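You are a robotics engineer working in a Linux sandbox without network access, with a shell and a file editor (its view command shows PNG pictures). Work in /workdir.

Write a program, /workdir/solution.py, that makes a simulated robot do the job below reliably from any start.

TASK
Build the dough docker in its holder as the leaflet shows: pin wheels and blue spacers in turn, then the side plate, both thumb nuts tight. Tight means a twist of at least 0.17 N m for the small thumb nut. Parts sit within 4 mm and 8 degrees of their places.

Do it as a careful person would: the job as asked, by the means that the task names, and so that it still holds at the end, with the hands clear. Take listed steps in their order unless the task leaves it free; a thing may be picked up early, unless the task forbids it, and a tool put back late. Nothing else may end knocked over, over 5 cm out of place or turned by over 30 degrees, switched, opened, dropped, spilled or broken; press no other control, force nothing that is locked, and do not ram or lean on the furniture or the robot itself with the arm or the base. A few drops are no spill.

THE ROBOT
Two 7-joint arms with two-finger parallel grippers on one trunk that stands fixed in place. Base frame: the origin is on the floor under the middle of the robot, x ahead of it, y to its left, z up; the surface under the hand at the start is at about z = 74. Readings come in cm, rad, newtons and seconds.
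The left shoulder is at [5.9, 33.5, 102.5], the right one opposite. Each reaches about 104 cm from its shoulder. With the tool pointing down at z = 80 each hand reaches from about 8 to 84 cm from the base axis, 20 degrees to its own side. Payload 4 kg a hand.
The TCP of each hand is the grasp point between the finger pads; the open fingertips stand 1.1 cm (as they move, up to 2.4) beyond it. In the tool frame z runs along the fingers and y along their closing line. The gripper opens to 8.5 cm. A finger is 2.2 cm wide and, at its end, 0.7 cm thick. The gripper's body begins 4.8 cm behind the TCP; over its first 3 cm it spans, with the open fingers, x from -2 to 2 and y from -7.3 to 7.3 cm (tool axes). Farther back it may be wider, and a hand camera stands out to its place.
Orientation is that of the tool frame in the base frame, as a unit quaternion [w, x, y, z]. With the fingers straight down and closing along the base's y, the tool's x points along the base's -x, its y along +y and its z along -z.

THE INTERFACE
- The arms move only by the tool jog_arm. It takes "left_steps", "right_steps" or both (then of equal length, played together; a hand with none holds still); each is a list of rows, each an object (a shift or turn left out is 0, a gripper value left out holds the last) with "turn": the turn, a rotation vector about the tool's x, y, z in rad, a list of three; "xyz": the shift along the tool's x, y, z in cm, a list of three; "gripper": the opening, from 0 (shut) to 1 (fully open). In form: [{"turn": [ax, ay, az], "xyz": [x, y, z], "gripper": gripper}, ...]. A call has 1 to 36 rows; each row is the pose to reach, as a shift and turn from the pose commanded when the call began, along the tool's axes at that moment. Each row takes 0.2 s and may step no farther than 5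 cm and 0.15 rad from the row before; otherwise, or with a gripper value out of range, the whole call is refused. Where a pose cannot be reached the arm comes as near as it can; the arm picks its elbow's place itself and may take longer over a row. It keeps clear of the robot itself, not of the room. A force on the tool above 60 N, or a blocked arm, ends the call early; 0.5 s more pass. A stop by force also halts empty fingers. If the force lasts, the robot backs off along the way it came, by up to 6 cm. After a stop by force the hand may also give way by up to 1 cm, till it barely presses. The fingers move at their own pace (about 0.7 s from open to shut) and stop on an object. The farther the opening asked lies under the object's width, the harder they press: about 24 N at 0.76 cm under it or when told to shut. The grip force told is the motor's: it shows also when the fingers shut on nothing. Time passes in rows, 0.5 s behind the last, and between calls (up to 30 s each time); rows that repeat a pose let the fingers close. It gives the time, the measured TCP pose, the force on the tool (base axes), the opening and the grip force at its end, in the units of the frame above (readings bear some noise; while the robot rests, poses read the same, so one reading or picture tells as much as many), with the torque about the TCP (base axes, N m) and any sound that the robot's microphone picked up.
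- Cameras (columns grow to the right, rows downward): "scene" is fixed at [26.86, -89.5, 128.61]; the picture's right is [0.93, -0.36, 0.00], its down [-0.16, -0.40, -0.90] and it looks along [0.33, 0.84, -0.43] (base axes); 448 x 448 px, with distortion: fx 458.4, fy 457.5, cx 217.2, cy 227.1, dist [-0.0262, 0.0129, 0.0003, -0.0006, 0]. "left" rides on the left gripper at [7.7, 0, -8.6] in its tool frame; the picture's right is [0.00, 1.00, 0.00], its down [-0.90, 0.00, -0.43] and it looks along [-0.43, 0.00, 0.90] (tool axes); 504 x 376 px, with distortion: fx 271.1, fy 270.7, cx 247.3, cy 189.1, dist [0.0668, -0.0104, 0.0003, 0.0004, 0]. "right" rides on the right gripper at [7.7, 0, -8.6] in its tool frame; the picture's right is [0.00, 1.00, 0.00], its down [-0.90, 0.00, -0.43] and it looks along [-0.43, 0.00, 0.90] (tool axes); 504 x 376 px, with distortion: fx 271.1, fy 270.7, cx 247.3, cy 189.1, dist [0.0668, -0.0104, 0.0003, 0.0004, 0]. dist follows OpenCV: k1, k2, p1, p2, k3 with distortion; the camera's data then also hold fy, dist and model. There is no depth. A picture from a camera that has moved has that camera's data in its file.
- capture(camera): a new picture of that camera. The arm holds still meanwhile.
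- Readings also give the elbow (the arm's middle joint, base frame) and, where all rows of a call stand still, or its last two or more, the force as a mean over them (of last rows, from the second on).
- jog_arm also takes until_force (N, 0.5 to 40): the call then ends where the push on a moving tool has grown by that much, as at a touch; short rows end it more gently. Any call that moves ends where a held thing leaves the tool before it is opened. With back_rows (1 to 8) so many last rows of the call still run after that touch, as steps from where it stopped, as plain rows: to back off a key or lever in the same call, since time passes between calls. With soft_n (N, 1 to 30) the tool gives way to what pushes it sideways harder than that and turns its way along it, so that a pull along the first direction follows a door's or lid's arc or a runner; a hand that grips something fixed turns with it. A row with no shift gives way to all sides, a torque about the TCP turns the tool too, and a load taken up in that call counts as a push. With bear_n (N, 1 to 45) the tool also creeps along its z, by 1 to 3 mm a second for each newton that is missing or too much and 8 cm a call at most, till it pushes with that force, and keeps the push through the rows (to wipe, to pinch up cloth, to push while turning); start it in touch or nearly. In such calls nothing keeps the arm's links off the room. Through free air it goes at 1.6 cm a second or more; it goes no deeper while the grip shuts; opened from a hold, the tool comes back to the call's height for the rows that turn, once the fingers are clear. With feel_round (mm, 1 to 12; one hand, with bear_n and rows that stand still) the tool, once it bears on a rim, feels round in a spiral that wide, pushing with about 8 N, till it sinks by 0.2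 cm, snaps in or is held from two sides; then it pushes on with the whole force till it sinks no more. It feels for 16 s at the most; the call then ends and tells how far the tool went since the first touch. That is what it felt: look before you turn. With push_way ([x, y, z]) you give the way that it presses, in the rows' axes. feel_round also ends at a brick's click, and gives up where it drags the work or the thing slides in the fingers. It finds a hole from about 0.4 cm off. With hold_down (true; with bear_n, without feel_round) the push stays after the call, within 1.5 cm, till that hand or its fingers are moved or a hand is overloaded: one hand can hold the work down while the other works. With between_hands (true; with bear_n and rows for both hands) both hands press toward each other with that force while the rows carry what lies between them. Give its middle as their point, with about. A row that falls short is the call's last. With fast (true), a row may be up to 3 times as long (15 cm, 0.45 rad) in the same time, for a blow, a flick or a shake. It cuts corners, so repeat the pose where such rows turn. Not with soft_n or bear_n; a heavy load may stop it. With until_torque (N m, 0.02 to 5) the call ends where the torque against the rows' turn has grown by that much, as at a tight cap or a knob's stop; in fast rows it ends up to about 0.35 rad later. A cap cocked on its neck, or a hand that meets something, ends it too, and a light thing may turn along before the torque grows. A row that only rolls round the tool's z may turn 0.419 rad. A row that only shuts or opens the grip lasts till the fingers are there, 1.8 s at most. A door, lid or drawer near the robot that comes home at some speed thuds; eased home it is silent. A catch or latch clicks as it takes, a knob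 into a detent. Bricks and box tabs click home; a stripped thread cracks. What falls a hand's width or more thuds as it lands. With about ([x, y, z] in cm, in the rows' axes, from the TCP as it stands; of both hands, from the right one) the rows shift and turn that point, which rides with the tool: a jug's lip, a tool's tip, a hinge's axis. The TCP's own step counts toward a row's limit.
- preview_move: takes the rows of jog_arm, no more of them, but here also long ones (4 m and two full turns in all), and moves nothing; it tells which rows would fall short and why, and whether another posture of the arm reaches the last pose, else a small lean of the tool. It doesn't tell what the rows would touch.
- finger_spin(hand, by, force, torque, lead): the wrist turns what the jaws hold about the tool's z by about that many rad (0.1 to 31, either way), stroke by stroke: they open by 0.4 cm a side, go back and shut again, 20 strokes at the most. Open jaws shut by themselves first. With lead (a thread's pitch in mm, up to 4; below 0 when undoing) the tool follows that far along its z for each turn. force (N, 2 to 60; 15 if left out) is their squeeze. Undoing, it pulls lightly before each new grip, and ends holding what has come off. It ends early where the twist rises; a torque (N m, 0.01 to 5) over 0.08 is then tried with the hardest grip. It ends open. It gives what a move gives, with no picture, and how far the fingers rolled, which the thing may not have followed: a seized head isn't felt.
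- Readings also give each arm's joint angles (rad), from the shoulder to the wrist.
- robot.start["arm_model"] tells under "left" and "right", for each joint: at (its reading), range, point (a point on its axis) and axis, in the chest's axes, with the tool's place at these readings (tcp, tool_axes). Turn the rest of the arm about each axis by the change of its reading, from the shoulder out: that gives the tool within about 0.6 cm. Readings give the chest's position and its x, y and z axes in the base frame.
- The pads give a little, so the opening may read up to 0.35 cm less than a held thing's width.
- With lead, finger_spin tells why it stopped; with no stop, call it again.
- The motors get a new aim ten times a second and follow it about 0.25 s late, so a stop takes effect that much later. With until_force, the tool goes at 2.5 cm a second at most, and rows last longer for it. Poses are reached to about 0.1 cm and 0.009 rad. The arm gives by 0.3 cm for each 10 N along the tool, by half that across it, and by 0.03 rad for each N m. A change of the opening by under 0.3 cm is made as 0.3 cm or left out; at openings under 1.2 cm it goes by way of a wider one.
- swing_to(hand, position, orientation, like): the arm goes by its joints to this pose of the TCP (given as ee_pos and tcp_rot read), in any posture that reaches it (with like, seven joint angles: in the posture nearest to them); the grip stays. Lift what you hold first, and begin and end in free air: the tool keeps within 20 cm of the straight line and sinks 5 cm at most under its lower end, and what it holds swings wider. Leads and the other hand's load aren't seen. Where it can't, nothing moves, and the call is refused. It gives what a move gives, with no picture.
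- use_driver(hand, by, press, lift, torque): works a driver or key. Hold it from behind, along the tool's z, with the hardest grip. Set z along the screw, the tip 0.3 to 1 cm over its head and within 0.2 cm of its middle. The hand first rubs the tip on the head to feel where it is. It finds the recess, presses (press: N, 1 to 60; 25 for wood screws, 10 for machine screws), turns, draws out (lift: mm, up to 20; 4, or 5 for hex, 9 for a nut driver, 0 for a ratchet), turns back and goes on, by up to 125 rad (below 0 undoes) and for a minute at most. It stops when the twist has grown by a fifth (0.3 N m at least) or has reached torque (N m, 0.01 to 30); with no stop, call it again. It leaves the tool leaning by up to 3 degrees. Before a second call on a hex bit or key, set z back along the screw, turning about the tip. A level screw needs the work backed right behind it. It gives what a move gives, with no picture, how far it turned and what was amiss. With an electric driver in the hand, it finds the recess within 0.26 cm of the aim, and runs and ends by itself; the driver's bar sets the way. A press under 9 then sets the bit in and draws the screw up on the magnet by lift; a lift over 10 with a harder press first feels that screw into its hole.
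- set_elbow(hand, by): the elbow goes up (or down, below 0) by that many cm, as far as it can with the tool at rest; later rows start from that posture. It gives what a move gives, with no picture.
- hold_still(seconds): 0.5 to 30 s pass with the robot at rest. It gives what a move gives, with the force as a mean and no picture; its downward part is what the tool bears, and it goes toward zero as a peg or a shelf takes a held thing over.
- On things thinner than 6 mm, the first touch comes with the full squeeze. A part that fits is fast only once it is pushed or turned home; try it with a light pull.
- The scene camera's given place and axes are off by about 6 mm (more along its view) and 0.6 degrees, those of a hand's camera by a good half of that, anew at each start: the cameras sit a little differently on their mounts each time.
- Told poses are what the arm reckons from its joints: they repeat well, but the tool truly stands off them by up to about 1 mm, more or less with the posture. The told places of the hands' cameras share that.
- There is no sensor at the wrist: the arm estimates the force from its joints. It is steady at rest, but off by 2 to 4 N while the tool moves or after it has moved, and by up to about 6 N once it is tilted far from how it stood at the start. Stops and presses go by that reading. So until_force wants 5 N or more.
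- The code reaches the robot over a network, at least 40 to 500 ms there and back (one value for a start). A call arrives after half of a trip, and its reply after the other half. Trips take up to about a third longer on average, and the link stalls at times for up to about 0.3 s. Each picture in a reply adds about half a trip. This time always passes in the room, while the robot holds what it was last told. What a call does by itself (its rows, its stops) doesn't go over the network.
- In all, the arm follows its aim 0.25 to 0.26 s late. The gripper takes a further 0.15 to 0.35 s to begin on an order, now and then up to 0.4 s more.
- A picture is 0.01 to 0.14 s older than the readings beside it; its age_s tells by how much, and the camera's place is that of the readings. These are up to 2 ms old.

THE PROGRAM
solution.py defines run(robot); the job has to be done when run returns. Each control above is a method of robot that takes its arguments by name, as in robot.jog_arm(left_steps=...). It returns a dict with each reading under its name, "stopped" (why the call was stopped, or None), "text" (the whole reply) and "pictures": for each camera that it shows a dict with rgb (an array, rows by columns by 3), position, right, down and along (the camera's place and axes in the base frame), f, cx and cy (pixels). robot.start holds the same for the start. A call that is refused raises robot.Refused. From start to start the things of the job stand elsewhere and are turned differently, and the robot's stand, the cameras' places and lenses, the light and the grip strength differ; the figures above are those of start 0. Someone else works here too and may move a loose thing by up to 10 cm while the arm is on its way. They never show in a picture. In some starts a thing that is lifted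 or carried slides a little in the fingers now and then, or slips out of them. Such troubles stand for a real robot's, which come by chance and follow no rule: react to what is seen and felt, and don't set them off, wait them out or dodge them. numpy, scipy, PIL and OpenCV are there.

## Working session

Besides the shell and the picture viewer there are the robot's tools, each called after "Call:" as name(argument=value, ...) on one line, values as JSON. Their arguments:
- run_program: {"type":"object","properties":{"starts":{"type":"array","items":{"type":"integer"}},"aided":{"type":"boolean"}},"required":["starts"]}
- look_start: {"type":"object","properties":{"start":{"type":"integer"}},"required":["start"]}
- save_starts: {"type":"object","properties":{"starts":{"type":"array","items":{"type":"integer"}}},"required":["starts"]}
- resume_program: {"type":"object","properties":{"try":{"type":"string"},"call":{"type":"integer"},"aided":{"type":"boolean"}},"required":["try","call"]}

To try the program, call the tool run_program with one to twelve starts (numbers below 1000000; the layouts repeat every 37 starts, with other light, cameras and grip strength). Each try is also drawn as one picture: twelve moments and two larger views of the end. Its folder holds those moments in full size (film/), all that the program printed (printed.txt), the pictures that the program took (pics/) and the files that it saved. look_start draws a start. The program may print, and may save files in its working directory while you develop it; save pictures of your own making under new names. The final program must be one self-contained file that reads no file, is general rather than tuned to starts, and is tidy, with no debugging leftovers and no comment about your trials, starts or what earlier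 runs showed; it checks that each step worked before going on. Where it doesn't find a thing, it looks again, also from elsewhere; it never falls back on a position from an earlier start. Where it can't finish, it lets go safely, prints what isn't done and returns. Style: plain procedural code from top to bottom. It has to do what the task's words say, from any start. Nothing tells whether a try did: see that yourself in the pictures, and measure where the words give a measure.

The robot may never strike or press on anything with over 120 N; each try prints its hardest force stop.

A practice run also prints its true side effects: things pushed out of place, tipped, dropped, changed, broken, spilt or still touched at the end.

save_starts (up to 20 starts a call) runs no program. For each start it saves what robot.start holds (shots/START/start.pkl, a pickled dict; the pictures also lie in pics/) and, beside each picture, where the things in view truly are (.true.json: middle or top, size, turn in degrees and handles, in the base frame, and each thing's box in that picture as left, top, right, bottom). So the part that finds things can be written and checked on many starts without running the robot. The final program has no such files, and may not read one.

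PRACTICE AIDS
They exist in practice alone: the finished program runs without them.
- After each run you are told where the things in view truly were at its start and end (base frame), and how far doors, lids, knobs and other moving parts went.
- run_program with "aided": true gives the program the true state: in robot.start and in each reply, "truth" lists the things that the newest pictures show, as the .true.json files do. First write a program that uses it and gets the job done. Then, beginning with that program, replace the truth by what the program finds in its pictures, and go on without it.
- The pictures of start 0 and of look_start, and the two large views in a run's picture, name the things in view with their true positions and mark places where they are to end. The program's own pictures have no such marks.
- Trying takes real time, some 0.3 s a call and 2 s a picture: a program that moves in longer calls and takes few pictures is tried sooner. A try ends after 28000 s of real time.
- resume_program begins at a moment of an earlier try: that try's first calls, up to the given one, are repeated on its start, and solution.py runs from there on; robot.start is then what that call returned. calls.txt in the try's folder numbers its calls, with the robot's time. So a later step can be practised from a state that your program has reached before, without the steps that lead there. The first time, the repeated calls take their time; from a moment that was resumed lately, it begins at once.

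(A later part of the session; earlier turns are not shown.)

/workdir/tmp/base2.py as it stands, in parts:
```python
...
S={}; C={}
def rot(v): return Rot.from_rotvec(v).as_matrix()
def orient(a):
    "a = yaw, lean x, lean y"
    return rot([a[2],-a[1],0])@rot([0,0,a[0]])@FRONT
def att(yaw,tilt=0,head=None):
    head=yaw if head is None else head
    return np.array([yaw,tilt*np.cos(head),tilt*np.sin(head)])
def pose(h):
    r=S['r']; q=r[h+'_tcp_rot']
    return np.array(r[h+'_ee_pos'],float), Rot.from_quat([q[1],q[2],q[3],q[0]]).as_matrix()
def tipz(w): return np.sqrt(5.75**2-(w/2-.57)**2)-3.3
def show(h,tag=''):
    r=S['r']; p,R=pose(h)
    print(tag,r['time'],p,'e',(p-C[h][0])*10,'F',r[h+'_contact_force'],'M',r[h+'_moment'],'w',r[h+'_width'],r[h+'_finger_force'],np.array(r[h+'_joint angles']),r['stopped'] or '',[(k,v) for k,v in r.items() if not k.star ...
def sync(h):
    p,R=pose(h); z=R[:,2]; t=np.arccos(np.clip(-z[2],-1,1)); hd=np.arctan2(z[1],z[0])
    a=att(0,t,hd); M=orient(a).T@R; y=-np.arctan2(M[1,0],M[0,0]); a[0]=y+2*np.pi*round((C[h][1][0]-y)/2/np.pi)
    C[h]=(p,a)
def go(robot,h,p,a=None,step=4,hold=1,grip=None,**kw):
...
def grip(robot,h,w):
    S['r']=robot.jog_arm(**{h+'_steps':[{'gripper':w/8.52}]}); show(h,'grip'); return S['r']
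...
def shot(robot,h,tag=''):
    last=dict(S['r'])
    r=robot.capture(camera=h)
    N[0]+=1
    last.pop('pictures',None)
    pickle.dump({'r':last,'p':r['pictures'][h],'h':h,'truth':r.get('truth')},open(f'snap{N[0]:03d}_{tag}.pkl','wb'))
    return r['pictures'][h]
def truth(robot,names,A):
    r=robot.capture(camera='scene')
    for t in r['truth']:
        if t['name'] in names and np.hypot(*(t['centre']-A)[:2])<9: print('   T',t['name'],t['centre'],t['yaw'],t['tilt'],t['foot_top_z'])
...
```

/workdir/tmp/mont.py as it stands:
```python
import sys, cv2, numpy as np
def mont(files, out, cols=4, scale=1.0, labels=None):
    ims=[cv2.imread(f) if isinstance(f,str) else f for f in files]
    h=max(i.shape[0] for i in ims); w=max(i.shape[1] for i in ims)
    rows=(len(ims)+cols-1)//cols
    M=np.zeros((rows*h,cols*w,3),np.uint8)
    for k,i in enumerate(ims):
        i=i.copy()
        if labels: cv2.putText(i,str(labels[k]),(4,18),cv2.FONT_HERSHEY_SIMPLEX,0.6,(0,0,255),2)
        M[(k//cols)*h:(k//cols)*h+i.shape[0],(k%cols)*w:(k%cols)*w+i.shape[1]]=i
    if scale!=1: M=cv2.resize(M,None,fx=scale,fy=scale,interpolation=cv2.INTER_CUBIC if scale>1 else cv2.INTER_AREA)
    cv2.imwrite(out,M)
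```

View /workdir/tmp/a.png

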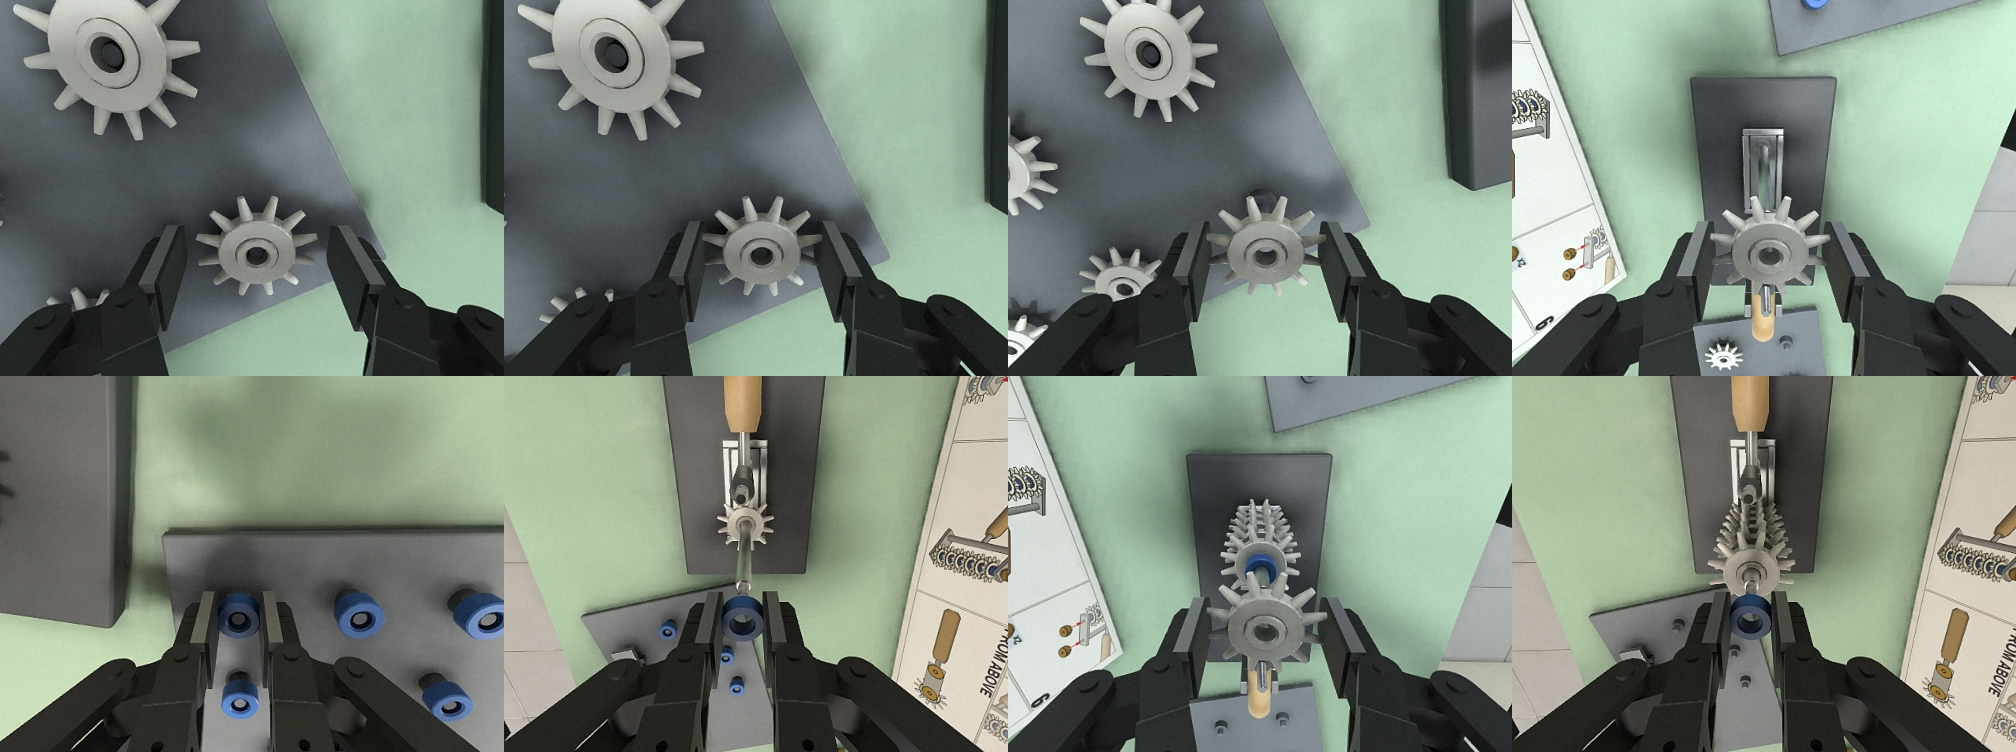

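Call:
resume_program(try="007_start0", call=188, aided=true)

```text
start 0: the program ran to its end; ended at 1051 s after 82 calls; force stops 0; side effects: none; picture: runs/008_start0/film.png
truly, at the start (base frame, cm): pin wheel middle [52.5, 43.7, 76.3], turned -79.0 degrees; spacer ring middle [55.6, -16.0, 76.2], turned -77.0 degrees; pin wheel middle [54.2, 34.4, 76.3], turned -72.0 degrees; spacer ring middle [56.8, -21.3, 76.2], turned -77.0 degrees; pin wheel middle [56.0, 25.1, 76.3], turned -65.0 degrees; spacer ring middle [58.1, -26.7, 76.2], turned -77.0 degrees; pin wheel middle [61.3, 45.4, 76.3], turned -58.0 degrees; spacer ring middle [50.2, -17.2, 76.2], turned -77.0 degrees; pin wheel middle [63.1, 36.1, 76.3], turned -51.0 degrees; spacer ring middle [51.5, -22.6, 76.2], turned -77.0 degrees; pin wheel middle [64.8, 26.8, 76.3], turned -44.0 degrees; spacer ring middle [52.7, -27.9, 76.2], turned -77.0 degrees; side plate middle [45.1, -24.0, 76.1], turned -77.0 degrees; small thumb nut middle [51.8, -39.9, 75.7], turned 9.0 degrees; small thumb nut middle [73.8, -43.5, 74.7], turned -22.0 degrees; docker frame middle [59.5, 4.3, 83.2], turned -90.0 degrees
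truly, at the end (base frame, cm): pin wheel middle [59.5, -3.9, 81.2], turned -135.0 degrees; pin wheel middle [59.5, -4.0, 79.2], turned -135.0 degrees; pin wheel middle [59.5, -3.9, 77.2], turned -135.0 degrees; pin wheel middle [59.5, -3.9, 83.2], turned -135.0 degrees; pin wheel middle [59.5, -3.9, 85.2], turned -136.0 degrees; pin wheel middle [59.5, -3.9, 87.1], turned -135.0 degrees; side plate middle [59.5, -1.4, 89.2], turned -90.0 degrees; small thumb nut middle [73.8, -43.5, 74.7], turned -23.0 degrees; parts board middle [52.2, -28.0, 75.2], turned -77.0 degrees; parts board middle [58.6, 35.2, 75.2], turned -79.0 degrees; docker frame middle [59.5, 4.3, 83.2], turned -90.0 degrees; docker holder middle [59.5, 2.0, 78.5], turned -90.0 degrees; dough docker leaflet middle [87.6, -6.9, 87.3], turned -86.0 degrees
e [59.4, -1.4, 89.2] -90.0 0 [88.9, 89.5]
   T small thumb nut [59.5, -4.0, 90.2] -13.0 0 [89.5, 91.0]
   T docker frame [59.5, 4.3, 83.2] -90.0 0 [75.8, 90.7]
 822.7 [59.45  1.27 92.06] e [-0.1  0.2 -0.3] F [-0.3, 1.4, -1.7] M [-0.19, 0.14, -0.22] w 1.27 0.1 [ 0.65  0.88  0.19  0.9  -0.14  1.37 -1.39]  [('fingers rolled', 12.008), ('strokes', 5)]
    ['fingers rolled: 12.008', 'strokes: 5']
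   T side plate [59.4, -1.4, 89.2] -90.0 0 [88.9, 89.5]
   T small thumb nut [59.5, -3.9, 90.2] -13.0 0 [89.5, 91.0]
   T docker frame [59.5, 4.3, 83.2] -90.0 0 [75.8, 90.7]
 880.6 [59.48  1.25 92.07] e [ 0.3 -0.2  0.1] F [0.4, 2.0, 0.4] M [-0.3, 0.08, -0.28] w 1.27 0.1 [ 0.6   0.88  0.07  0.9  -0.05  1.36 -0.87]  [('fingers rolled', 12.008), ('strokes', 6)]
    ['fingers rolled: 12.008', 'strokes: 6']
   T side plate [59.5, -1.4, 89.2] -90.0 0 [88.9, 89.5]
   T small thumb nut [59.5, -3.9, 90.2] -13.0 0 [89.5, 91.0]
   T docker frame [59.5, 4.3, 83.2] -90.0 0 [75.8, 90.7]
 938.7 [59.43  1.17 92.12] e [-0.5 -0.8  0.5] F [-1.0, 1.1, -1.5] M [-0.32, -0.06, -0.27] w 1.27 0.0 [ 0.55  0.87 -0.05  0.91  0.04  1.34 -0.34]  [('fingers rolled', 12.008), ('strokes', 6)]
    ['fingers rolled: 12.008', 'strokes: 6']
   T side plate [59.5, -1.4, 89.2] -90.0 0 [88.9, 89.5]
   T small thumb nut [59.5, -4.0, 90.2] -13.0 0 [89.5, 91.0]
   T docker frame [59.5, 4.3, 83.2] -90.0 0 [75.8, 90.7]
 987.3 [59.32  1.41 92.1 ] e [-1.1  2.4 -0.2] F [0.1, -0.6, -1.2] M [0.08, -0.06, -0.24] w 1.27 0.0 [ 0.76  0.89  0.49  0.92 -0.38  1.39 -2.69]  [('fingers rolled', 12.008), ('strokes', 5)]
    ['fingers rolled: 12.008', 'strokes: 5']
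   T side plate [59.5, -1.4, 89.2] -90.0 0 [88.9, 89.5]
   T small thumb nut [59.5, -3.9, 90.2] -13.0 0 [89.5, 91.0]
   T docker frame [59.5, 4.3, 83.2] -90.0 0 [75.8, 90.7]
 1045.0 [59.33  1.33 92.21] e [ 0.1 -0.8  1.1] F [-0.6, -0.4, 0.2] M [-0.04, -0.19, -0.12] w 1.27 0.1 [ 0.72  0.88  0.38  0.92 -0.28  1.36 -2.17]  [('fingers rolled', 12.008), ('strokes', 5)]
    ['fingers rolled: 12.008', 'strokes: 5']
   T side plate [59.5, -1.4, 89.2] -90.0 0 [88.9, 89.5]
   T small thumb nut [59.5, -3.9, 90.2] -13.0 0 [89.5, 91.0]
   T docker frame [59.5, 4.3, 83.2] -90.0 0 [75.8, 90.7]
 1047.1 [59.49  1.14 96.02] e [-0.1 -0.4  0.2] F [0.3, 1.3, -1.5] M [-0.25, -0.06, -0.2] w 1.27 0.1 [ 0.71  0.86  0.38  0.84 -0.28  1.47 -2.18]  
 1050.8 [ 51.84 -27.98  97.86] e [-1.6  0.2 -1.4] F [0.9, -1.5, -0.4] M [0.26, 0.25, -0.34] w 1.27 0.1 [ 0.12  0.41  0.02  1.55 -0.01  1.17 -0.1 ]
```

```bash
cd /workdir; cat $(ls -d runs/* | tail -1)/printed.txt | cut -c1-450 | head -70
```

```text
 335.7 [53.92 -1.35 95.96] e [-0.8  0.5 -0.4] F [0.0, -0.4, 0.5] M [-0.04, 0.01, -0.11] w 3.31 0.0 [ 0.73  0.47 -0.04  1.66  0.56  0.71 -1.13]  
 338.3 [ 47.98 -24.04  97.04] e [-0.2 -0.4  0.4] F [-0.7, 1.3, -1.4] M [-0.21, 0.07, -0.3] w 3.31 0.0 [ 0.07  0.37 -0.19  1.67  0.07  1.11 -0.28]  
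 342.3 [ 45.12 -23.97  89.96] e [0.2  0.3  0.07] F [-0.3, 1.4, 0.1] M [-0.29, -0.06, 0.0] w 4.01 0.1 [-0.22  0.48 -0.62  1.86  0.35  0.91  1.23]  
 344.3 [ 45.02 -24.    80.95] e [-0.8   0.   -0.03] F [0.5, -2.0, 1.5] M [0.38, 0.19, -0.05] w 4.01 0.1 [-0.13  0.63 -0.5   1.97  0.49  0.66  1.11]  
 346.1 [ 45.   -24.02  77.9 ] e [-1.   -0.2  -0.53] F [0.0, -0.6, -0.2] M [0.04, 0.09, -0.1] w 4.01 0.0 [-0.09  0.69 -0.45  1.99  0.54  0.58  1.06]  
grip 347.9 [ 45.09 -23.95  78.19] e [-0.1   0.5   2.37] F [-2.9, 0.4, 4.5] M [-0.17, -0.14, -0.25] w 2.59 22.6 [-0.09  0.69 -0.46  1.99  0.53  0.59  1.07]  
 349.8 [ 45.06 -23.95  80.96] e [-0.4   0.5   0.07] F [0.9, 1.3, -1.8] M [-0.18, 0.29, -0.35] w 2.59 22.8 [-0.13  0.63 -0.5   1.97  0.49  0.66  1.1 ]  
 352.0 [ 45.07 -24.01  96.96] e [-0.3  -0.1   0.07] F [-0.9, 0.5, -2.1] M [0.0, -0.11, -0.27] w 2.59 22.4 [-0.27  0.38 -0.67  1.75  0.26  1.11  1.31]  
 354.6 [59.51 -1.4  96.29] e [ 0.1   0.2  -0.63] F [-1.4, -0.2, 0.0] M [-0.03, -0.22, -0.26] w 2.59 22.3 [ 0.35  0.88 -0.5   0.84  0.38  1.49  0.85]  
 356.4 [59.53 -1.43 93.31] e [ 0.3  -0.1  -0.43] F [-0.6, 0.8, -1.4] M [-0.14, -0.04, -0.04] w 2.59 21.9 [ 0.34  0.89 -0.5   0.91  0.38  1.41  0.84]  
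 359.6 [59.51 -1.4  91.31] e [0.1  0.2  4.57] F [-1.1, 0.4, 2.2] M [-0.01, -0.04, 0.09] w 2.59 22.1 [ 0.33  0.91 -0.52  0.95  0.41  1.37  0.82] stopped in row 10 (right hand): the force on the tool changed by as much as was asked; the commanded pose now lies on the row's line, as far along as the tool got 
    ["right joints allow a turn about the tool's z of: [4.363, -2.443]", "stopped in row 10 (right hand): the force on the tool changed by as much as was asked; the commanded pose now lies on the row's line, as far along as the tool got"]
   T side plate [59.5, -1.5, 89.2] -90.0 0 [88.9, 89.5]
   T docker frame [59.5, 4.2, 83.2] -90.0 0 [75.8, 90.7]
grip 361.9 [59.52 -1.39 91.31] e [0.1 0.1 0. ] F [-0.8, 0.5, 1.7] M [0.0, -0.05, 0.09] w 4.03 0.0 [ 0.33  0.91 -0.52  0.95  0.41  1.37  0.82]  
    ["right joints allow a turn about the tool's z of: [4.363, -2.443]"]
   T side plate [59.5, -1.5, 89.2] -90.0 0 [88.9, 89.5]
   T docker frame [59.5, 4.2, 83.2] -90.0 0 [75.8, 90.7]
 363.8 [59.44 -1.44 96.01] e [-0.6 -0.2  0.1] F [0.2, 0.1, 1.1] M [0.09, 0.05, -0.32] w 4.03 0.0 [ 0.34  0.88 -0.52  0.86  0.39  1.49  0.84]  
 367.8 [ 51.78 -39.95  96.01] e [-0.2 -0.5  0.1] F [1.2, 1.3, 0.1] M [-0.21, 0.27, -0.26] w 4.03 0.0 [-0.26  0.45 -0.15  1.57  0.07  1.12  0.09]  
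 369.6 [ 51.77 -39.86  80.75] e [-0.3  0.4 -0.6] F [-1.5, 0.9, -1.0] M [-0.12, -0.24, -0.07] w 4.03 0.1 [-0.24  0.67 -0.14  1.77  0.14  0.71  0.03]  
 371.4 [ 51.81 -39.9   77.7 ] e [ 0.1  0.  -1.1] F [-0.3, 0.3, -2.6] M [-0.09, -0.02, -0.03] w 4.03 0.1 [-0.23  0.73 -0.13  1.79  0.15  0.63  0.02]  
grip 373.1 [ 51.77 -39.92  77.84] e [-0.3 -0.2  0.3] F [0.1, -0.1, -1.4] M [-0.09, 0.04, -0.12] w 2.47 20.1 [-0.24  0.73 -0.13  1.79  0.15  0.64  0.02]  
 375.1 [ 51.86 -39.88  80.78] e [ 0.6  0.2 -0.3] F [0.8, 0.3, -2.3] M [-0.13, 0.23, -0.11] w 2.47 20.0 [-0.24  0.67 -0.14  1.77  0.13  0.71  0.03]  
 376.9 [ 51.83 -39.87  95.99] e [ 0.3  0.3 -0.1] F [-1.7, -0.3, -0.8] M [-0.08, -0.24, -0.2] w 2.47 20.1 [-0.26  0.45 -0.17  1.57  0.08  1.12  0.08]  
 380.0 [59.48 -4.04 96.25] e [-0.2 -0.2 -0.6] F [-0.7, -1.2, -2.7] M [0.17, -0.14, -0.24] w 2.47 19.8 [ 0.42  0.79 -0.17  0.95  0.12  1.41 -0.56]  
 381.8 [59.51 -4.01 94.09] e [ 0.1  0.1 -0.2] F [-0.2, 0.6, 0.1] M [-0.09, 0.0, -0.04] w 2.47 19.6 [ 0.41  0.81 -0.2   0.99  0.15  1.35 -0.58]  
 385.1 [59.57 -4.03 92.88] e [ 0.7 -0.1  7.7] F [1.3, 0.2, -2.2] M [-0.08, 0.22, -0.12] w 2.45 18.5 [ 0.41  0.82 -0.19  1.01  0.15  1.32 -0.58] stopped in row 10 (right hand): the force on the tool changed by as much as was asked; the commanded pose now lies on the row's line, as far along as the tool got 
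    ["right joints allow a turn about the tool's z of: [2.793, -4.014]", "stopped in row 10 (right hand): the force on the tool changed by as much as was asked; the commanded pose now lies on the row's line, as far along as the tool got"]
   T side plate [59.5, -1.4, 89.2] -90.0 0 [88.9, 89.5]
   T small thumb nut [59.5, -4.0, 90.8] 13.0 0 [90.1, 91.6]
   T docker frame [59.5, 4.2, 83.2] -90.0 0 [75.8, 90.7]
 444.6 [59.48 -3.99 92.83] e [-0.9  0.4 -0.5] F [0.3, 0.5, 0.1] M [-0.12, 0.06, -0.13] w 3.77 0.0 [ 0.41  0.81 -0.19  1.02  0.14  1.31 -0.01]  [('fingers rolled', 12.008), ('strokes', 6)]
    ['fingers rolled: 12.008', 'strokes: 6']
   T side plate [59.5, -1.4, 89.2] -90.0 0 [88.9, 89.5]
   T small thumb nut [59.5, -4.0, 90.7] 55.0 0 [89.9, 91.4]
   T docker frame [59.5, 4.3, 83.2] -90.0 0 [75.8, 90.7]
 493.4 [59.43 -4.04 92.7 ] e [-0.5 -0.5 -1.3] F [-0.7, -0.1, 0.8] M [-0.05, -0.19, -0.17] w 3.55 0.0 [ 0.69  0.81  0.43  1.06 -0.31  1.32 -2.32]  [('fingers rolled', 12.008), ('strokes', 5)]
    ['fingers rolled: 12.008', 'strokes: 5']
   T side plate [59.5, -1.5, 89.2] -90.0 0 [88.9, 89.5]
   T small thumb nut [59.5, -4.0, 90.5] 87.0 0 [89.7, 91.2]
   T docker frame [59.5, 4.2, 83.2] -90.0 0 [75.8, 90.7]
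 550.5 [59.33 -3.88 92.56] e [-1.   1.6 -1.4] F [0.0, 0.1, -2.7] M [0.01, 0.0, -0.16] w 3.55 0.0 [ 0.65  0.8   0.33  1.06 -0.23  1.3  -1.81]  [('fingers rolled', 12.008), ('strokes', 5)]
    ['fingers rolled: 12.008', 'strokes: 5']
   T side plate [59.5, -1.4, 89.2] -90.0 0 [88.9, 89.5]
   T small thumb nut [59.5, -3.9, 90.3] 120.0 0 [89.5, 91.0]
   T docker frame [59.5, 4.3, 83.2] -90.0 0 [75.8, 90.7]
 576.9 [59.33 -3.97 92.55] e [ 0.  -0.9 -0.1] F [-0.6, -1.7, -0.4] M [0.03, -0.16, -0.16] w 3.55 0.0 [ 0.48  0.79 -0.04  1.06  0.04  1.27 -0.35] the twist at the wrist rose to the torque asked for [('fingers rolled', 2.426), ('strokes', 3)]
    ['fingers rolled: 2.426', 'strokes: 3', 'stopped: the twist at the wrist rose to the torque asked for']
   T side plate [59.5, -1.4, 89.2] -90.0 0 [88.9, 89.5]
   T small thumb nut [59.5, -3.9, 90.2] -13.0 0 [89.5, 91.0]
   T docker frame [59.5, 4.3, 83.2] -90.0 0 [75.8, 90.7]
 579.0 [59.49 -3.99 96.02] e [-0.1  0.3  0.2] F [0.0, 1.0, 1.2] M [-0.18, -0.08, -0.21] w 3.55 0.1 [ 0.48  0.77 -0.04  0.99  0.04  1.36 -0.34]  
 582.3 [ 73.65 -43.53  95.92] e [-1.5 -0.3 -0.8] F [1.5, 1.3, 2.0] M [-0.19, 0.4, -0.16] w 4.03 0.0 [-0.16  1.1   0.01  0.29 -0.01  1.75  0.15]  
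 584.3 [ 73.68 -43.51  79.78] e [-1.2 -0.1 -0.3] F [-0.5, 0.5, 0.3] M [-0.13, -0.07, -0.09] w 4.03 0.1 [-0.16  1.15  0.    0.71 -0.01  1.29  0.15]  
 586.1 [ 73.73 -43.51  76.77] e [-0.7 -0.1 -0.4] F [1.6, -0.8, 0.6] M [0.05, 0.18, -0.07] w 4.03 0.0 [-0.15  1.19  0.01  0.73 -0.01  1.23  0.15]  
grip 588.1 [ 73.73 -43.51  76.8 ] e [-0.7 -0.1 -0.1] F [1.7, -0.9, 0.6] M [0.05, 0.18, -0.08] w 2.33 23.3 [-0.15  1.19  0.01  0.73 -0.01  1.23  0.15]  
 590.0 [ 73.72 -43.56  79.75] e [-0.8 -0.6 -0.6] F [-0.3, 2.4, -0.6] M [-0.34, 0.05, -0.21] w 2.33 23.3 [-0.16  1.15  0.01  0.7  -0.01  1.29  0.15]  
 591.9 [ 73.69 -43.48  94.54] e [ -1.1   0.2 -14.6] F [-0.3, 1.8, -2.7] M [-0.31, 0.02, -0.13] w 1.37 0.0 [-0.15  1.08  0.01  0.4  -0.01  1.66  0.15] stopped in row 5 (right hand): the held thing left the tool; the commanded pose is now the measured one [('heard', 'thud')]
 595.4 [59.43  1.21 96.32] e [-0.7  0.3  0.1] F [0.0, -0.9, -0.5] M [0.17, -0.08, -0.14] w 1.56 0.1 [ 0.57  0.87  0.    0.78 -0.    1.49 -0.56]  
 597.3 [59.4   1.13 94.17] e [-1.  -0.5  0.6] F [-1.7, 0.5, 0.7] M [-0.03, -0.33, 0.07] w 1.56 0.1 [ 0.57  0.87  0.    0.84 -0.    1.43 -0.56]  
 600.7 [59.44  1.17 92.08] e [-0.6 -0.1 -0.3] F [0.2, -0.5, 0.3] M [0.09, 0.1, -0.05] w 1.56 0.0 [ 0.57  0.88  0.    0.88  0.    1.37 -0.56]  
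    ["right joints allow a turn about the tool's z of: [2.793, -4.014]"]
   T side plate [59.5, -1.4, 89.2] -90.0 0 [88.9, 89.5]
   T small thumb nut [59.5, -3.9, 90.2] -13.0 0 [89.5, 91.0]
   T docker frame [59.5, 4.3, 83.2] -90.0 0 [75.8, 90.7]
 659.6 [59.5   1.17 92.13] e [ 0.  -0.1  0.2] F [0.6, -1.1, -0.4] M [0.14, 0.08, -0.25] w 1.27 0.1 [ 0.52  0.9  -0.12  0.87  0.09  1.39 -0.04]  [('fingers rolled', 12.008), ('strokes', 6)]
    ['fingers rolled: 12.008', 'strokes: 6']
   T side plate [59.5, -1.4, 89.2] -90.0 0 [88.9, 89.5]
   T small thumb nut [59.5, -4.0, 90.2] -13.0 0 [89.5, 91.0]
```

```bash
cd /workdir; for d in runs/*; do echo $d $(stat -c %y $d/solution.py | cut -c12-19) $(stat -c %y $d/film.png | cut -c12-19) $(stat -c %w $d | cut -c12-19); done; stat -c '%y %n' solution.py tmp/base2.py tmp/a.png; ls -l --time-style=full-iso runs/008_start0 | head -30 | cut -c30-; python3 -c "
import sys,glob,pickle; sys.path.insert(0,'tmp')
from mont import *
fs=sorted(glob.glob('runs/008_start0/snap*.pkl'))
ims=[pickle.load(open(f,'rb'))['p']['rgb'][:,:,::-1] for f in fs]
mont([ims[i] for i in (0,1,3,6,7,9,10,11,13,14,15,16)],'tmp/a.png',4,1)
"
```

```text
runs/003_start0 11:20:57 00:00:00 11:20:57
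runs/004_start0 11:26:57 00:00:00 11:26:57
runs/005_start0 11:31:32 00:00:00 11:31:31
runs/006_start0 11:34:27 00:00:00 11:34:27
runs/007_start0 11:36:54 00:00:00 11:36:54
runs/008_start0 11:45:03 00:00:00 11:45:03
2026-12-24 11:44:38.063007580 +0000 solution.py
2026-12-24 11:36:30.683342900 +0000 tmp/base2.py
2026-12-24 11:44:38.035254028 +0000 tmp/a.png

293 1970-01-01 00:00:00.000000000 +0000 calls.txt
096 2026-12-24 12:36:04.131366822 +0000 film
033 1970-01-01 00:00:00.000000000 +0000 film.png
096 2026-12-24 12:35:22.997871327 +0000 pics
703 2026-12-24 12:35:26.096152853 +0000 printed.txt
071 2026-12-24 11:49:55.346859108 +0000 snap001_stack.pkl
062 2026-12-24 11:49:59.765504315 +0000 snap002_pl.pkl
061 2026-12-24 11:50:02.179775721 +0000 snap003_pl.pkl
060 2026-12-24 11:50:03.962508975 +0000 snap004_pl.pkl
242 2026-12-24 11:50:06.415483618 +0000 snap005_pl.pkl
067 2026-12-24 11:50:09.125895477 +0000 snap006_pl.pkl
073 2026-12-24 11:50:16.268161341 +0000 snap007_pl.pkl
068 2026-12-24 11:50:18.628610970 +0000 snap008_pl.pkl
559 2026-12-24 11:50:26.128685753 +0000 snap009_pl.pkl
084 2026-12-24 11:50:40.749750432 +0000 snap010_pl.pkl
063 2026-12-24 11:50:46.224010006 +0000 snap011_nut.pkl
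247 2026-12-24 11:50:49.516312149 +0000 snap012_nut.pkl
096 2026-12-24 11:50:57.840650753 +0000 snap013_nut.pkl
082 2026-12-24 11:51:00.667095345 +0000 snap014_nut.pkl
313 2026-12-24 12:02:44.023198831 +0000 snap015_nut.pkl
071 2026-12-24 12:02:49.731948611 +0000 snap016_nut.pkl
245 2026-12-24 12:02:54.927720582 +0000 snap017_nut.pkl
087 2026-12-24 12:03:02.754510345 +0000 snap018_nut.pkl
081 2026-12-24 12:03:05.466684933 +0000 snap019_nut.pkl
201 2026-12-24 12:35:23.006382967 +0000 snap020_nut.pkl
009 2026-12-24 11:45:03.377439241 +0000 solution.py
```

View /workdir/tmp/a.png

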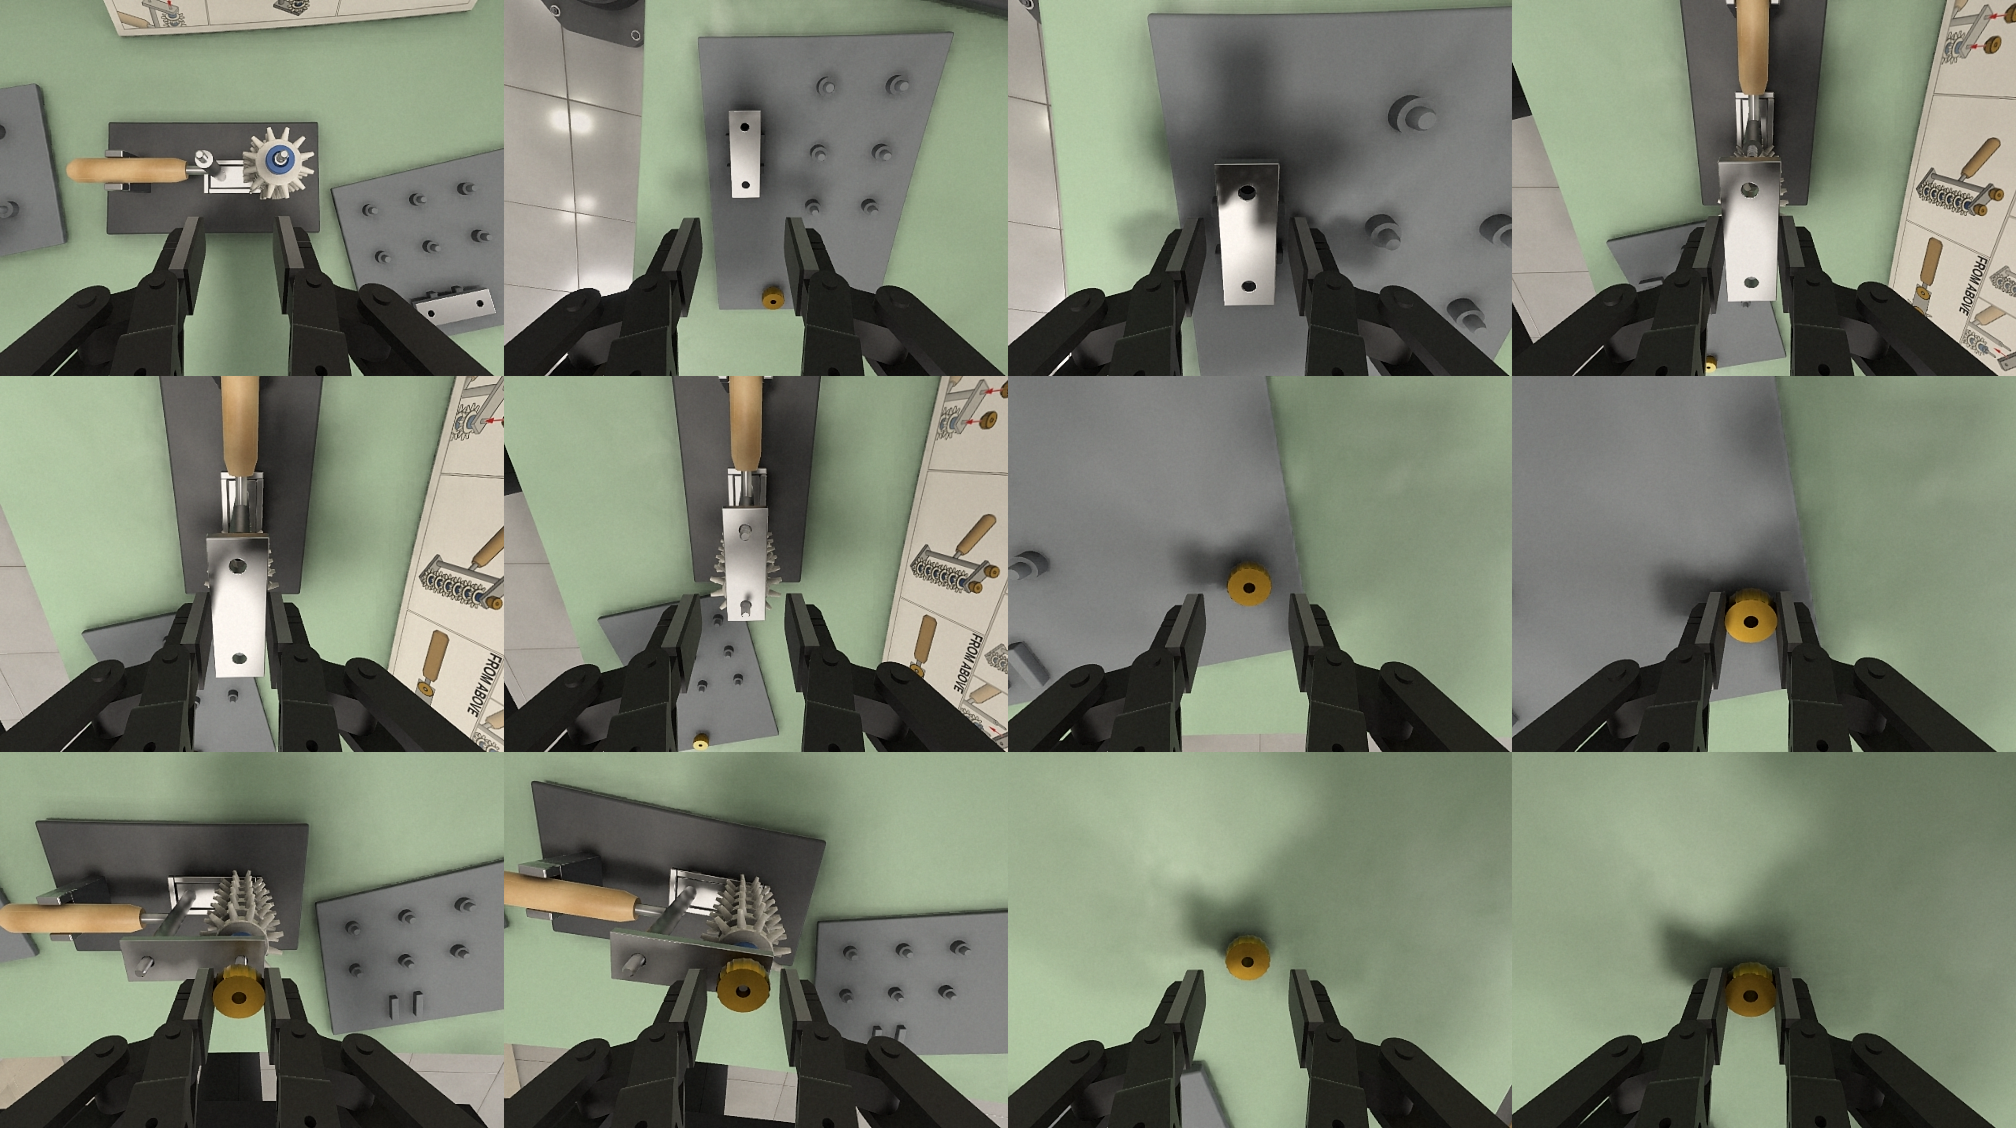

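```bash
cd /workdir; cat >> tmp/base2.py <<'EOF'
import time
def rows_about(h,c,a1,n,dz=0,**extra):
    "turn from the commanded attitude by a1 rad about the vertical through c"
    p0,a0=C[h]; R0=orient(a0); rows=[]
    for k in range(1,n+1):
        Q=rot([0,0,a1*k/n]); p=c+Q@(p0-c)+Z*dz*k/n
        rows.append({'xyz':list(R0.T@(p-p0)),'turn':list(R0.T@Z*a1*k/n),**extra})
    a=np.r_[a0[0]+a1,Q[:2,:2]@a0[1:]]
    return rows,(p,a)
def stroke(robot,h,c,ang,per,dz=0,hold=0,**kw):
    rows,end=rows_about(h,c,ang,int(np.ceil(abs(ang)/per)),dz)
    t=time.time()
    S['r']=r=robot.jog_arm(**{h+'_steps':rows+[rows[-1]]*hold},**kw)
    C[h]=end; show(h,'stroke %.1f'%(time.time()-t))
    if r['stopped']: sync(h)
    return r
EOF
cat tmp/base2.py > solution.py; cat >> solution.py <<'EOF'
def run(robot):
    S['r']=robot.start
    h='right'
    C[h]=(np.array([52,-28,98.]),att(0))
    A=np.array([59.5,-4.02,0]); B=np.array([59.5,1.18,0])
    W=np.array([45.1,-24.0,76.1]); a=att(np.radians(103)); w=2.6
    off=-Z*(tipz(w)-0.45)
    go(robot,h,W-off+6*Z,a,grip=4/8.52)
    go(robot,h,W-off,step=1.5)
    grip(robot,h,w-1)
    go(robot,h,W-off+19*Z)
    M=(A+B)/2
    go(robot,h,M+94.5*Z-off,att(np.pi/2))
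    for d in (0.3,0.22,0.15,0.08,0):
        print('plate offset',d)
        go(robot,h,M+91.5*Z-off+[d,0,0],step=1.5)
        r=go(robot,h,M+89.0*Z-off+[d,0,0],step=0.3,until_force=6)
        truth(robot,['side plate','docker frame'],A)
        if pose(h)[0][2]+off[2]<89.6: break
    r=grip(robot,h,4)
    go(robot,h,M+96*Z)
    for W,T,tilt in ((np.array([51.8,-39.9,76.0]),A,0),(np.array([73.8,-43.5,75.0]),B,0.4)):
        w=2.5; az=0.52
        def offs(head): return orient(att(head,tilt))@np.array([0.0,0,tipz(w)-0.6])
        off=offs(0)
        go(robot,h,W*[1,1,0]+94*Z,att(0,tilt),grip=4/8.52)
        go(robot,h,W-off+3*Z)
        go(robot,h,W-off,step=1.5)
        grip(robot,h,w-1); shot(robot,h,'nut')
        go(robot,h,W-off+3*Z,step=1.5)
        go(robot,h,W*[1,1,0]+95*Z)
        half=2.5 if tilt==0 else 1.0
        off=offs(az+half)
        go(robot,h,T+94.5*Z-off,att(az+half,tilt)); shot(robot,h,'nut')
        for d in ((0.25,0.18,0.1,0) if tilt==0 else (0,)):
            print('nut offset',d)
            go(robot,h,T+92.3*Z-off+[d,0,0],step=1.5)
            r=go(robot,h,T+90.3*Z-off+[d,0,0],step=0.2,until_force=6)
            truth(robot,['small thumb nut','docker frame'],A)
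            if pose(h)[0][2]+off[2]<91.4: break
        z=pose(h)[0][2]+off[2]
        go(robot,h,T+z*Z-off)
        for k in range(25):
            r=stroke(robot,h,T,-2*half,0.41 if tilt==0 else 0.14,dz=-0.1*half/np.pi,until_torque=0.25)
            if k<2 or r['stopped']: truth(robot,['small thumb nut','docker frame'],A)
            if r['stopped']:
                if k*2*half>28: break
            grip(robot,h,3.3)
            stroke(robot,h,T,az+half-C[h][1][0],0.41 if tilt==0 else 0.14)
            grip(robot,h,1.5)
        for k in range(6):
            S['r']=r=robot.hold_still(seconds=1); show(h,'hold')
            grip(robot,h,3.3)
            S['r']=r=robot.hold_still(seconds=1); show(h,'hold open')
            grip(robot,h,0)
            stroke(robot,h,T,-0.06,0.02,hold=1)
            truth(robot,['small thumb nut'],A)
        grip(robot,h,3.3)
        shot(robot,h,'nut')
        go(robot,h,T+96*Z)
    go(robot,h,[52,-28,98],att(0))
EOF
```

```text
(no output)
```

Call:
resume_program(try="007_start0", call=188, aided=true)

```text
start 0: the program ran to its end; ended at 898 s after 259 calls; force stops 0; side effects: none; picture: runs/009_start0/film.png
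truly, at the start (base frame, cm): pin wheel middle [52.5, 43.7, 76.3], turned -79.0 degrees; spacer ring middle [55.6, -16.0, 76.2], turned -77.0 degrees; pin wheel middle [54.2, 34.4, 76.3], turned -72.0 degrees; spacer ring middle [56.8, -21.3, 76.2], turned -77.0 degrees; pin wheel middle [56.0, 25.1, 76.3], turned -65.0 degrees; spacer ring middle [58.1, -26.7, 76.2], turned -77.0 degrees; pin wheel middle [61.3, 45.4, 76.3], turned -58.0 degrees; spacer ring middle [50.2, -17.2, 76.2], turned -77.0 degrees; pin wheel middle [63.1, 36.1, 76.3], turned -51.0 degrees; spacer ring middle [51.5, -22.6, 76.2], turned -77.0 degrees; pin wheel middle [64.8, 26.8, 76.3], turned -44.0 degrees; spacer ring middle [52.7, -27.9, 76.2], turned -77.0 degrees; side plate middle [45.1, -24.0, 76.1], turned -77.0 degrees; small thumb nut middle [51.8, -39.9, 75.7], turned 9.0 degrees; small thumb nut middle [73.8, -43.5, 74.7], turned -22.0 degrees; docker frame middle [59.5, 4.3, 83.2], turned -90.0 degrees
truly, at the end (base frame, cm): pin wheel middle [59.5, -3.9, 81.2], turned -134.0 degrees; pin wheel middle [59.5, -3.9, 79.2], turned -133.0 degrees; pin wheel middle [59.5, -3.9, 77.2], turned -134.0 degrees; pin wheel middle [59.5, -3.9, 83.2], turned -134.0 degrees; spacer ring middle [59.5, -3.9, 84.2], turned 1.0 degrees; pin wheel middle [59.5, -3.9, 85.2], turned -134.0 degrees; spacer ring middle [59.5, -3.9, 86.1], turned 1.0 degrees; pin wheel middle [59.5, -3.9, 87.1], turned -134.0 degrees; spacer ring middle [59.5, -3.9, 88.1], turned -1.0 degrees; side plate middle [59.4, -1.3, 89.2], turned -90.0 degrees; small thumb nut middle [59.5, -3.9, 90.3], turned -5.0 degrees; small thumb nut middle [73.8, -43.5, 74.7], turned -22.0 degrees; docker frame middle [59.5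, 4.3, 83.2], turned -90.0 degrees; docker holder middle [59.5, 2.0, 78.5], turned -90.0 degrees; parts board middle [58.6, 35.2, 75.2], turned -79.0 degrees; dough docker leaflet middle [87.6, -6.9, 87.3], turned -86.0 degrees
4, 0.0, -0.18] w 0.0 19.6 [-0.54  0.97 -1.85  1.31  1.14  1.84  2.8 ]  
stroke 1.7 873.1 [ 53.92 -26.68 108.38] e [  96.42 -521.01   -0.92] F [-0.6, 1.0, -2.3] M [0.01, -0.09, -0.2] w 0.0 18.7 [-0.56  0.94 -1.86  1.37  1.1   1.82  2.7 ]  
   T small thumb nut [59.5, -3.9, 90.3] -5.0 0 [89.5, 91.0]
hold 875.4 [ 53.93 -26.68 108.37] e [  96.52 -521.01   -1.02] F [-0.6, 1.0, -2.4] M [0.01, -0.09, -0.2] w 0.0 19.3 [-0.56  0.94 -1.86  1.37  1.1   1.82  2.7 ]  
grip 877.0 [ 53.93 -26.68 108.37] e [  96.52 -521.01   -1.02] F [-0.6, 0.9, -2.4] M [0.01, -0.1, -0.2] w 3.29 0.0 [-0.56  0.94 -1.86  1.37  1.1   1.82  2.7 ]  
hold open 878.8 [ 53.93 -26.68 108.37] e [  96.52 -521.01   -1.02] F [-0.6, 1.0, -2.3] M [0.0, -0.11, -0.2] w 3.29 0.1 [-0.56  0.94 -1.86  1.37  1.1   1.82  2.7 ]  
grip 880.4 [ 53.93 -26.68 108.37] e [  96.52 -521.01   -1.02] F [-0.6, 1.0, -2.4] M [0.01, -0.1, -0.21] w 0.0 19.2 [-0.56  0.94 -1.86  1.37  1.1   1.82  2.7 ]  
stroke 1.7 882.0 [ 52.23 -26.33 108.4 ] e [  64.71 -526.2    -0.72] F [0.7, 0.9, -0.6] M [-0.14, 0.13, -0.19] w 0.0 19.6 [-0.58  0.92 -1.86  1.42  1.07  1.81  2.6 ]  
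   T small thumb nut [59.5, -3.9, 90.3] -5.0 0 [89.5, 91.0]
hold 884.3 [ 52.24 -26.33 108.38] e [  64.81 -526.2    -0.92] F [0.8, 1.0, -0.7] M [-0.15, 0.13, -0.2] w 0.0 19.0 [-0.58  0.92 -1.86  1.42  1.07  1.81  2.6 ]  
grip 885.8 [ 52.24 -26.34 108.38] e [  64.81 -526.3    -0.92] F [0.8, 1.0, -0.7] M [-0.15, 0.12, -0.2] w 3.29 0.0 [-0.58  0.92 -1.86  1.42  1.07  1.81  2.6 ]  
hold open 887.6 [ 52.24 -26.34 108.38] e [  64.81 -526.3    -0.92] F [0.8, 0.9, -0.7] M [-0.16, 0.12, -0.2] w 3.29 0.0 [-0.58  0.92 -1.86  1.42  1.07  1.81  2.6 ]  
grip 889.2 [ 52.24 -26.34 108.38] e [  64.81 -526.3    -0.92] F [0.8, 1.0, -0.6] M [-0.16, 0.12, -0.2] w 0.0 19.7 [-0.58  0.92 -1.86  1.42  1.07  1.81  2.6 ]  
stroke 1.6 890.8 [ 50.54 -25.85 108.37] e [  32.51 -529.19   -1.02] F [0.1, 1.4, 0.0] M [-0.11, -0.16, -0.19] w 0.0 19.1 [-0.59  0.89 -1.86  1.46  1.03  1.79  2.51]  
   T small thumb nut [59.5, -3.9, 90.3] -5.0 0 [89.5, 91.0]
grip 892.9 [ 50.55 -25.85 108.35] e [  32.61 -529.19   -1.22] F [0.1, 1.3, -0.1] M [-0.08, -0.17, -0.2] w 3.29 0.1 [-0.59  0.89 -1.86  1.46  1.03  1.79  2.51]  
 895.9 [59.41  1.49 95.95] e [-0.9  3.1 -0.5] F [1.3, 0.6, -0.3] M [-0.23, 0.25, -0.15] w 3.29 0.0 [ 0.18  1.13 -1.47  0.99  1.29  1.68  2.39]  
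 897.7 [66.61  6.03 96.6 ] e [146.1 340.3 -14. ] F [-0.5, 0.9, -1.3] M [-0.2, -0.07, -0.28] w 3.29 0.0 [ 0.59  1.24 -1.3   0.04  1.35  1.8   2.6 ]
```

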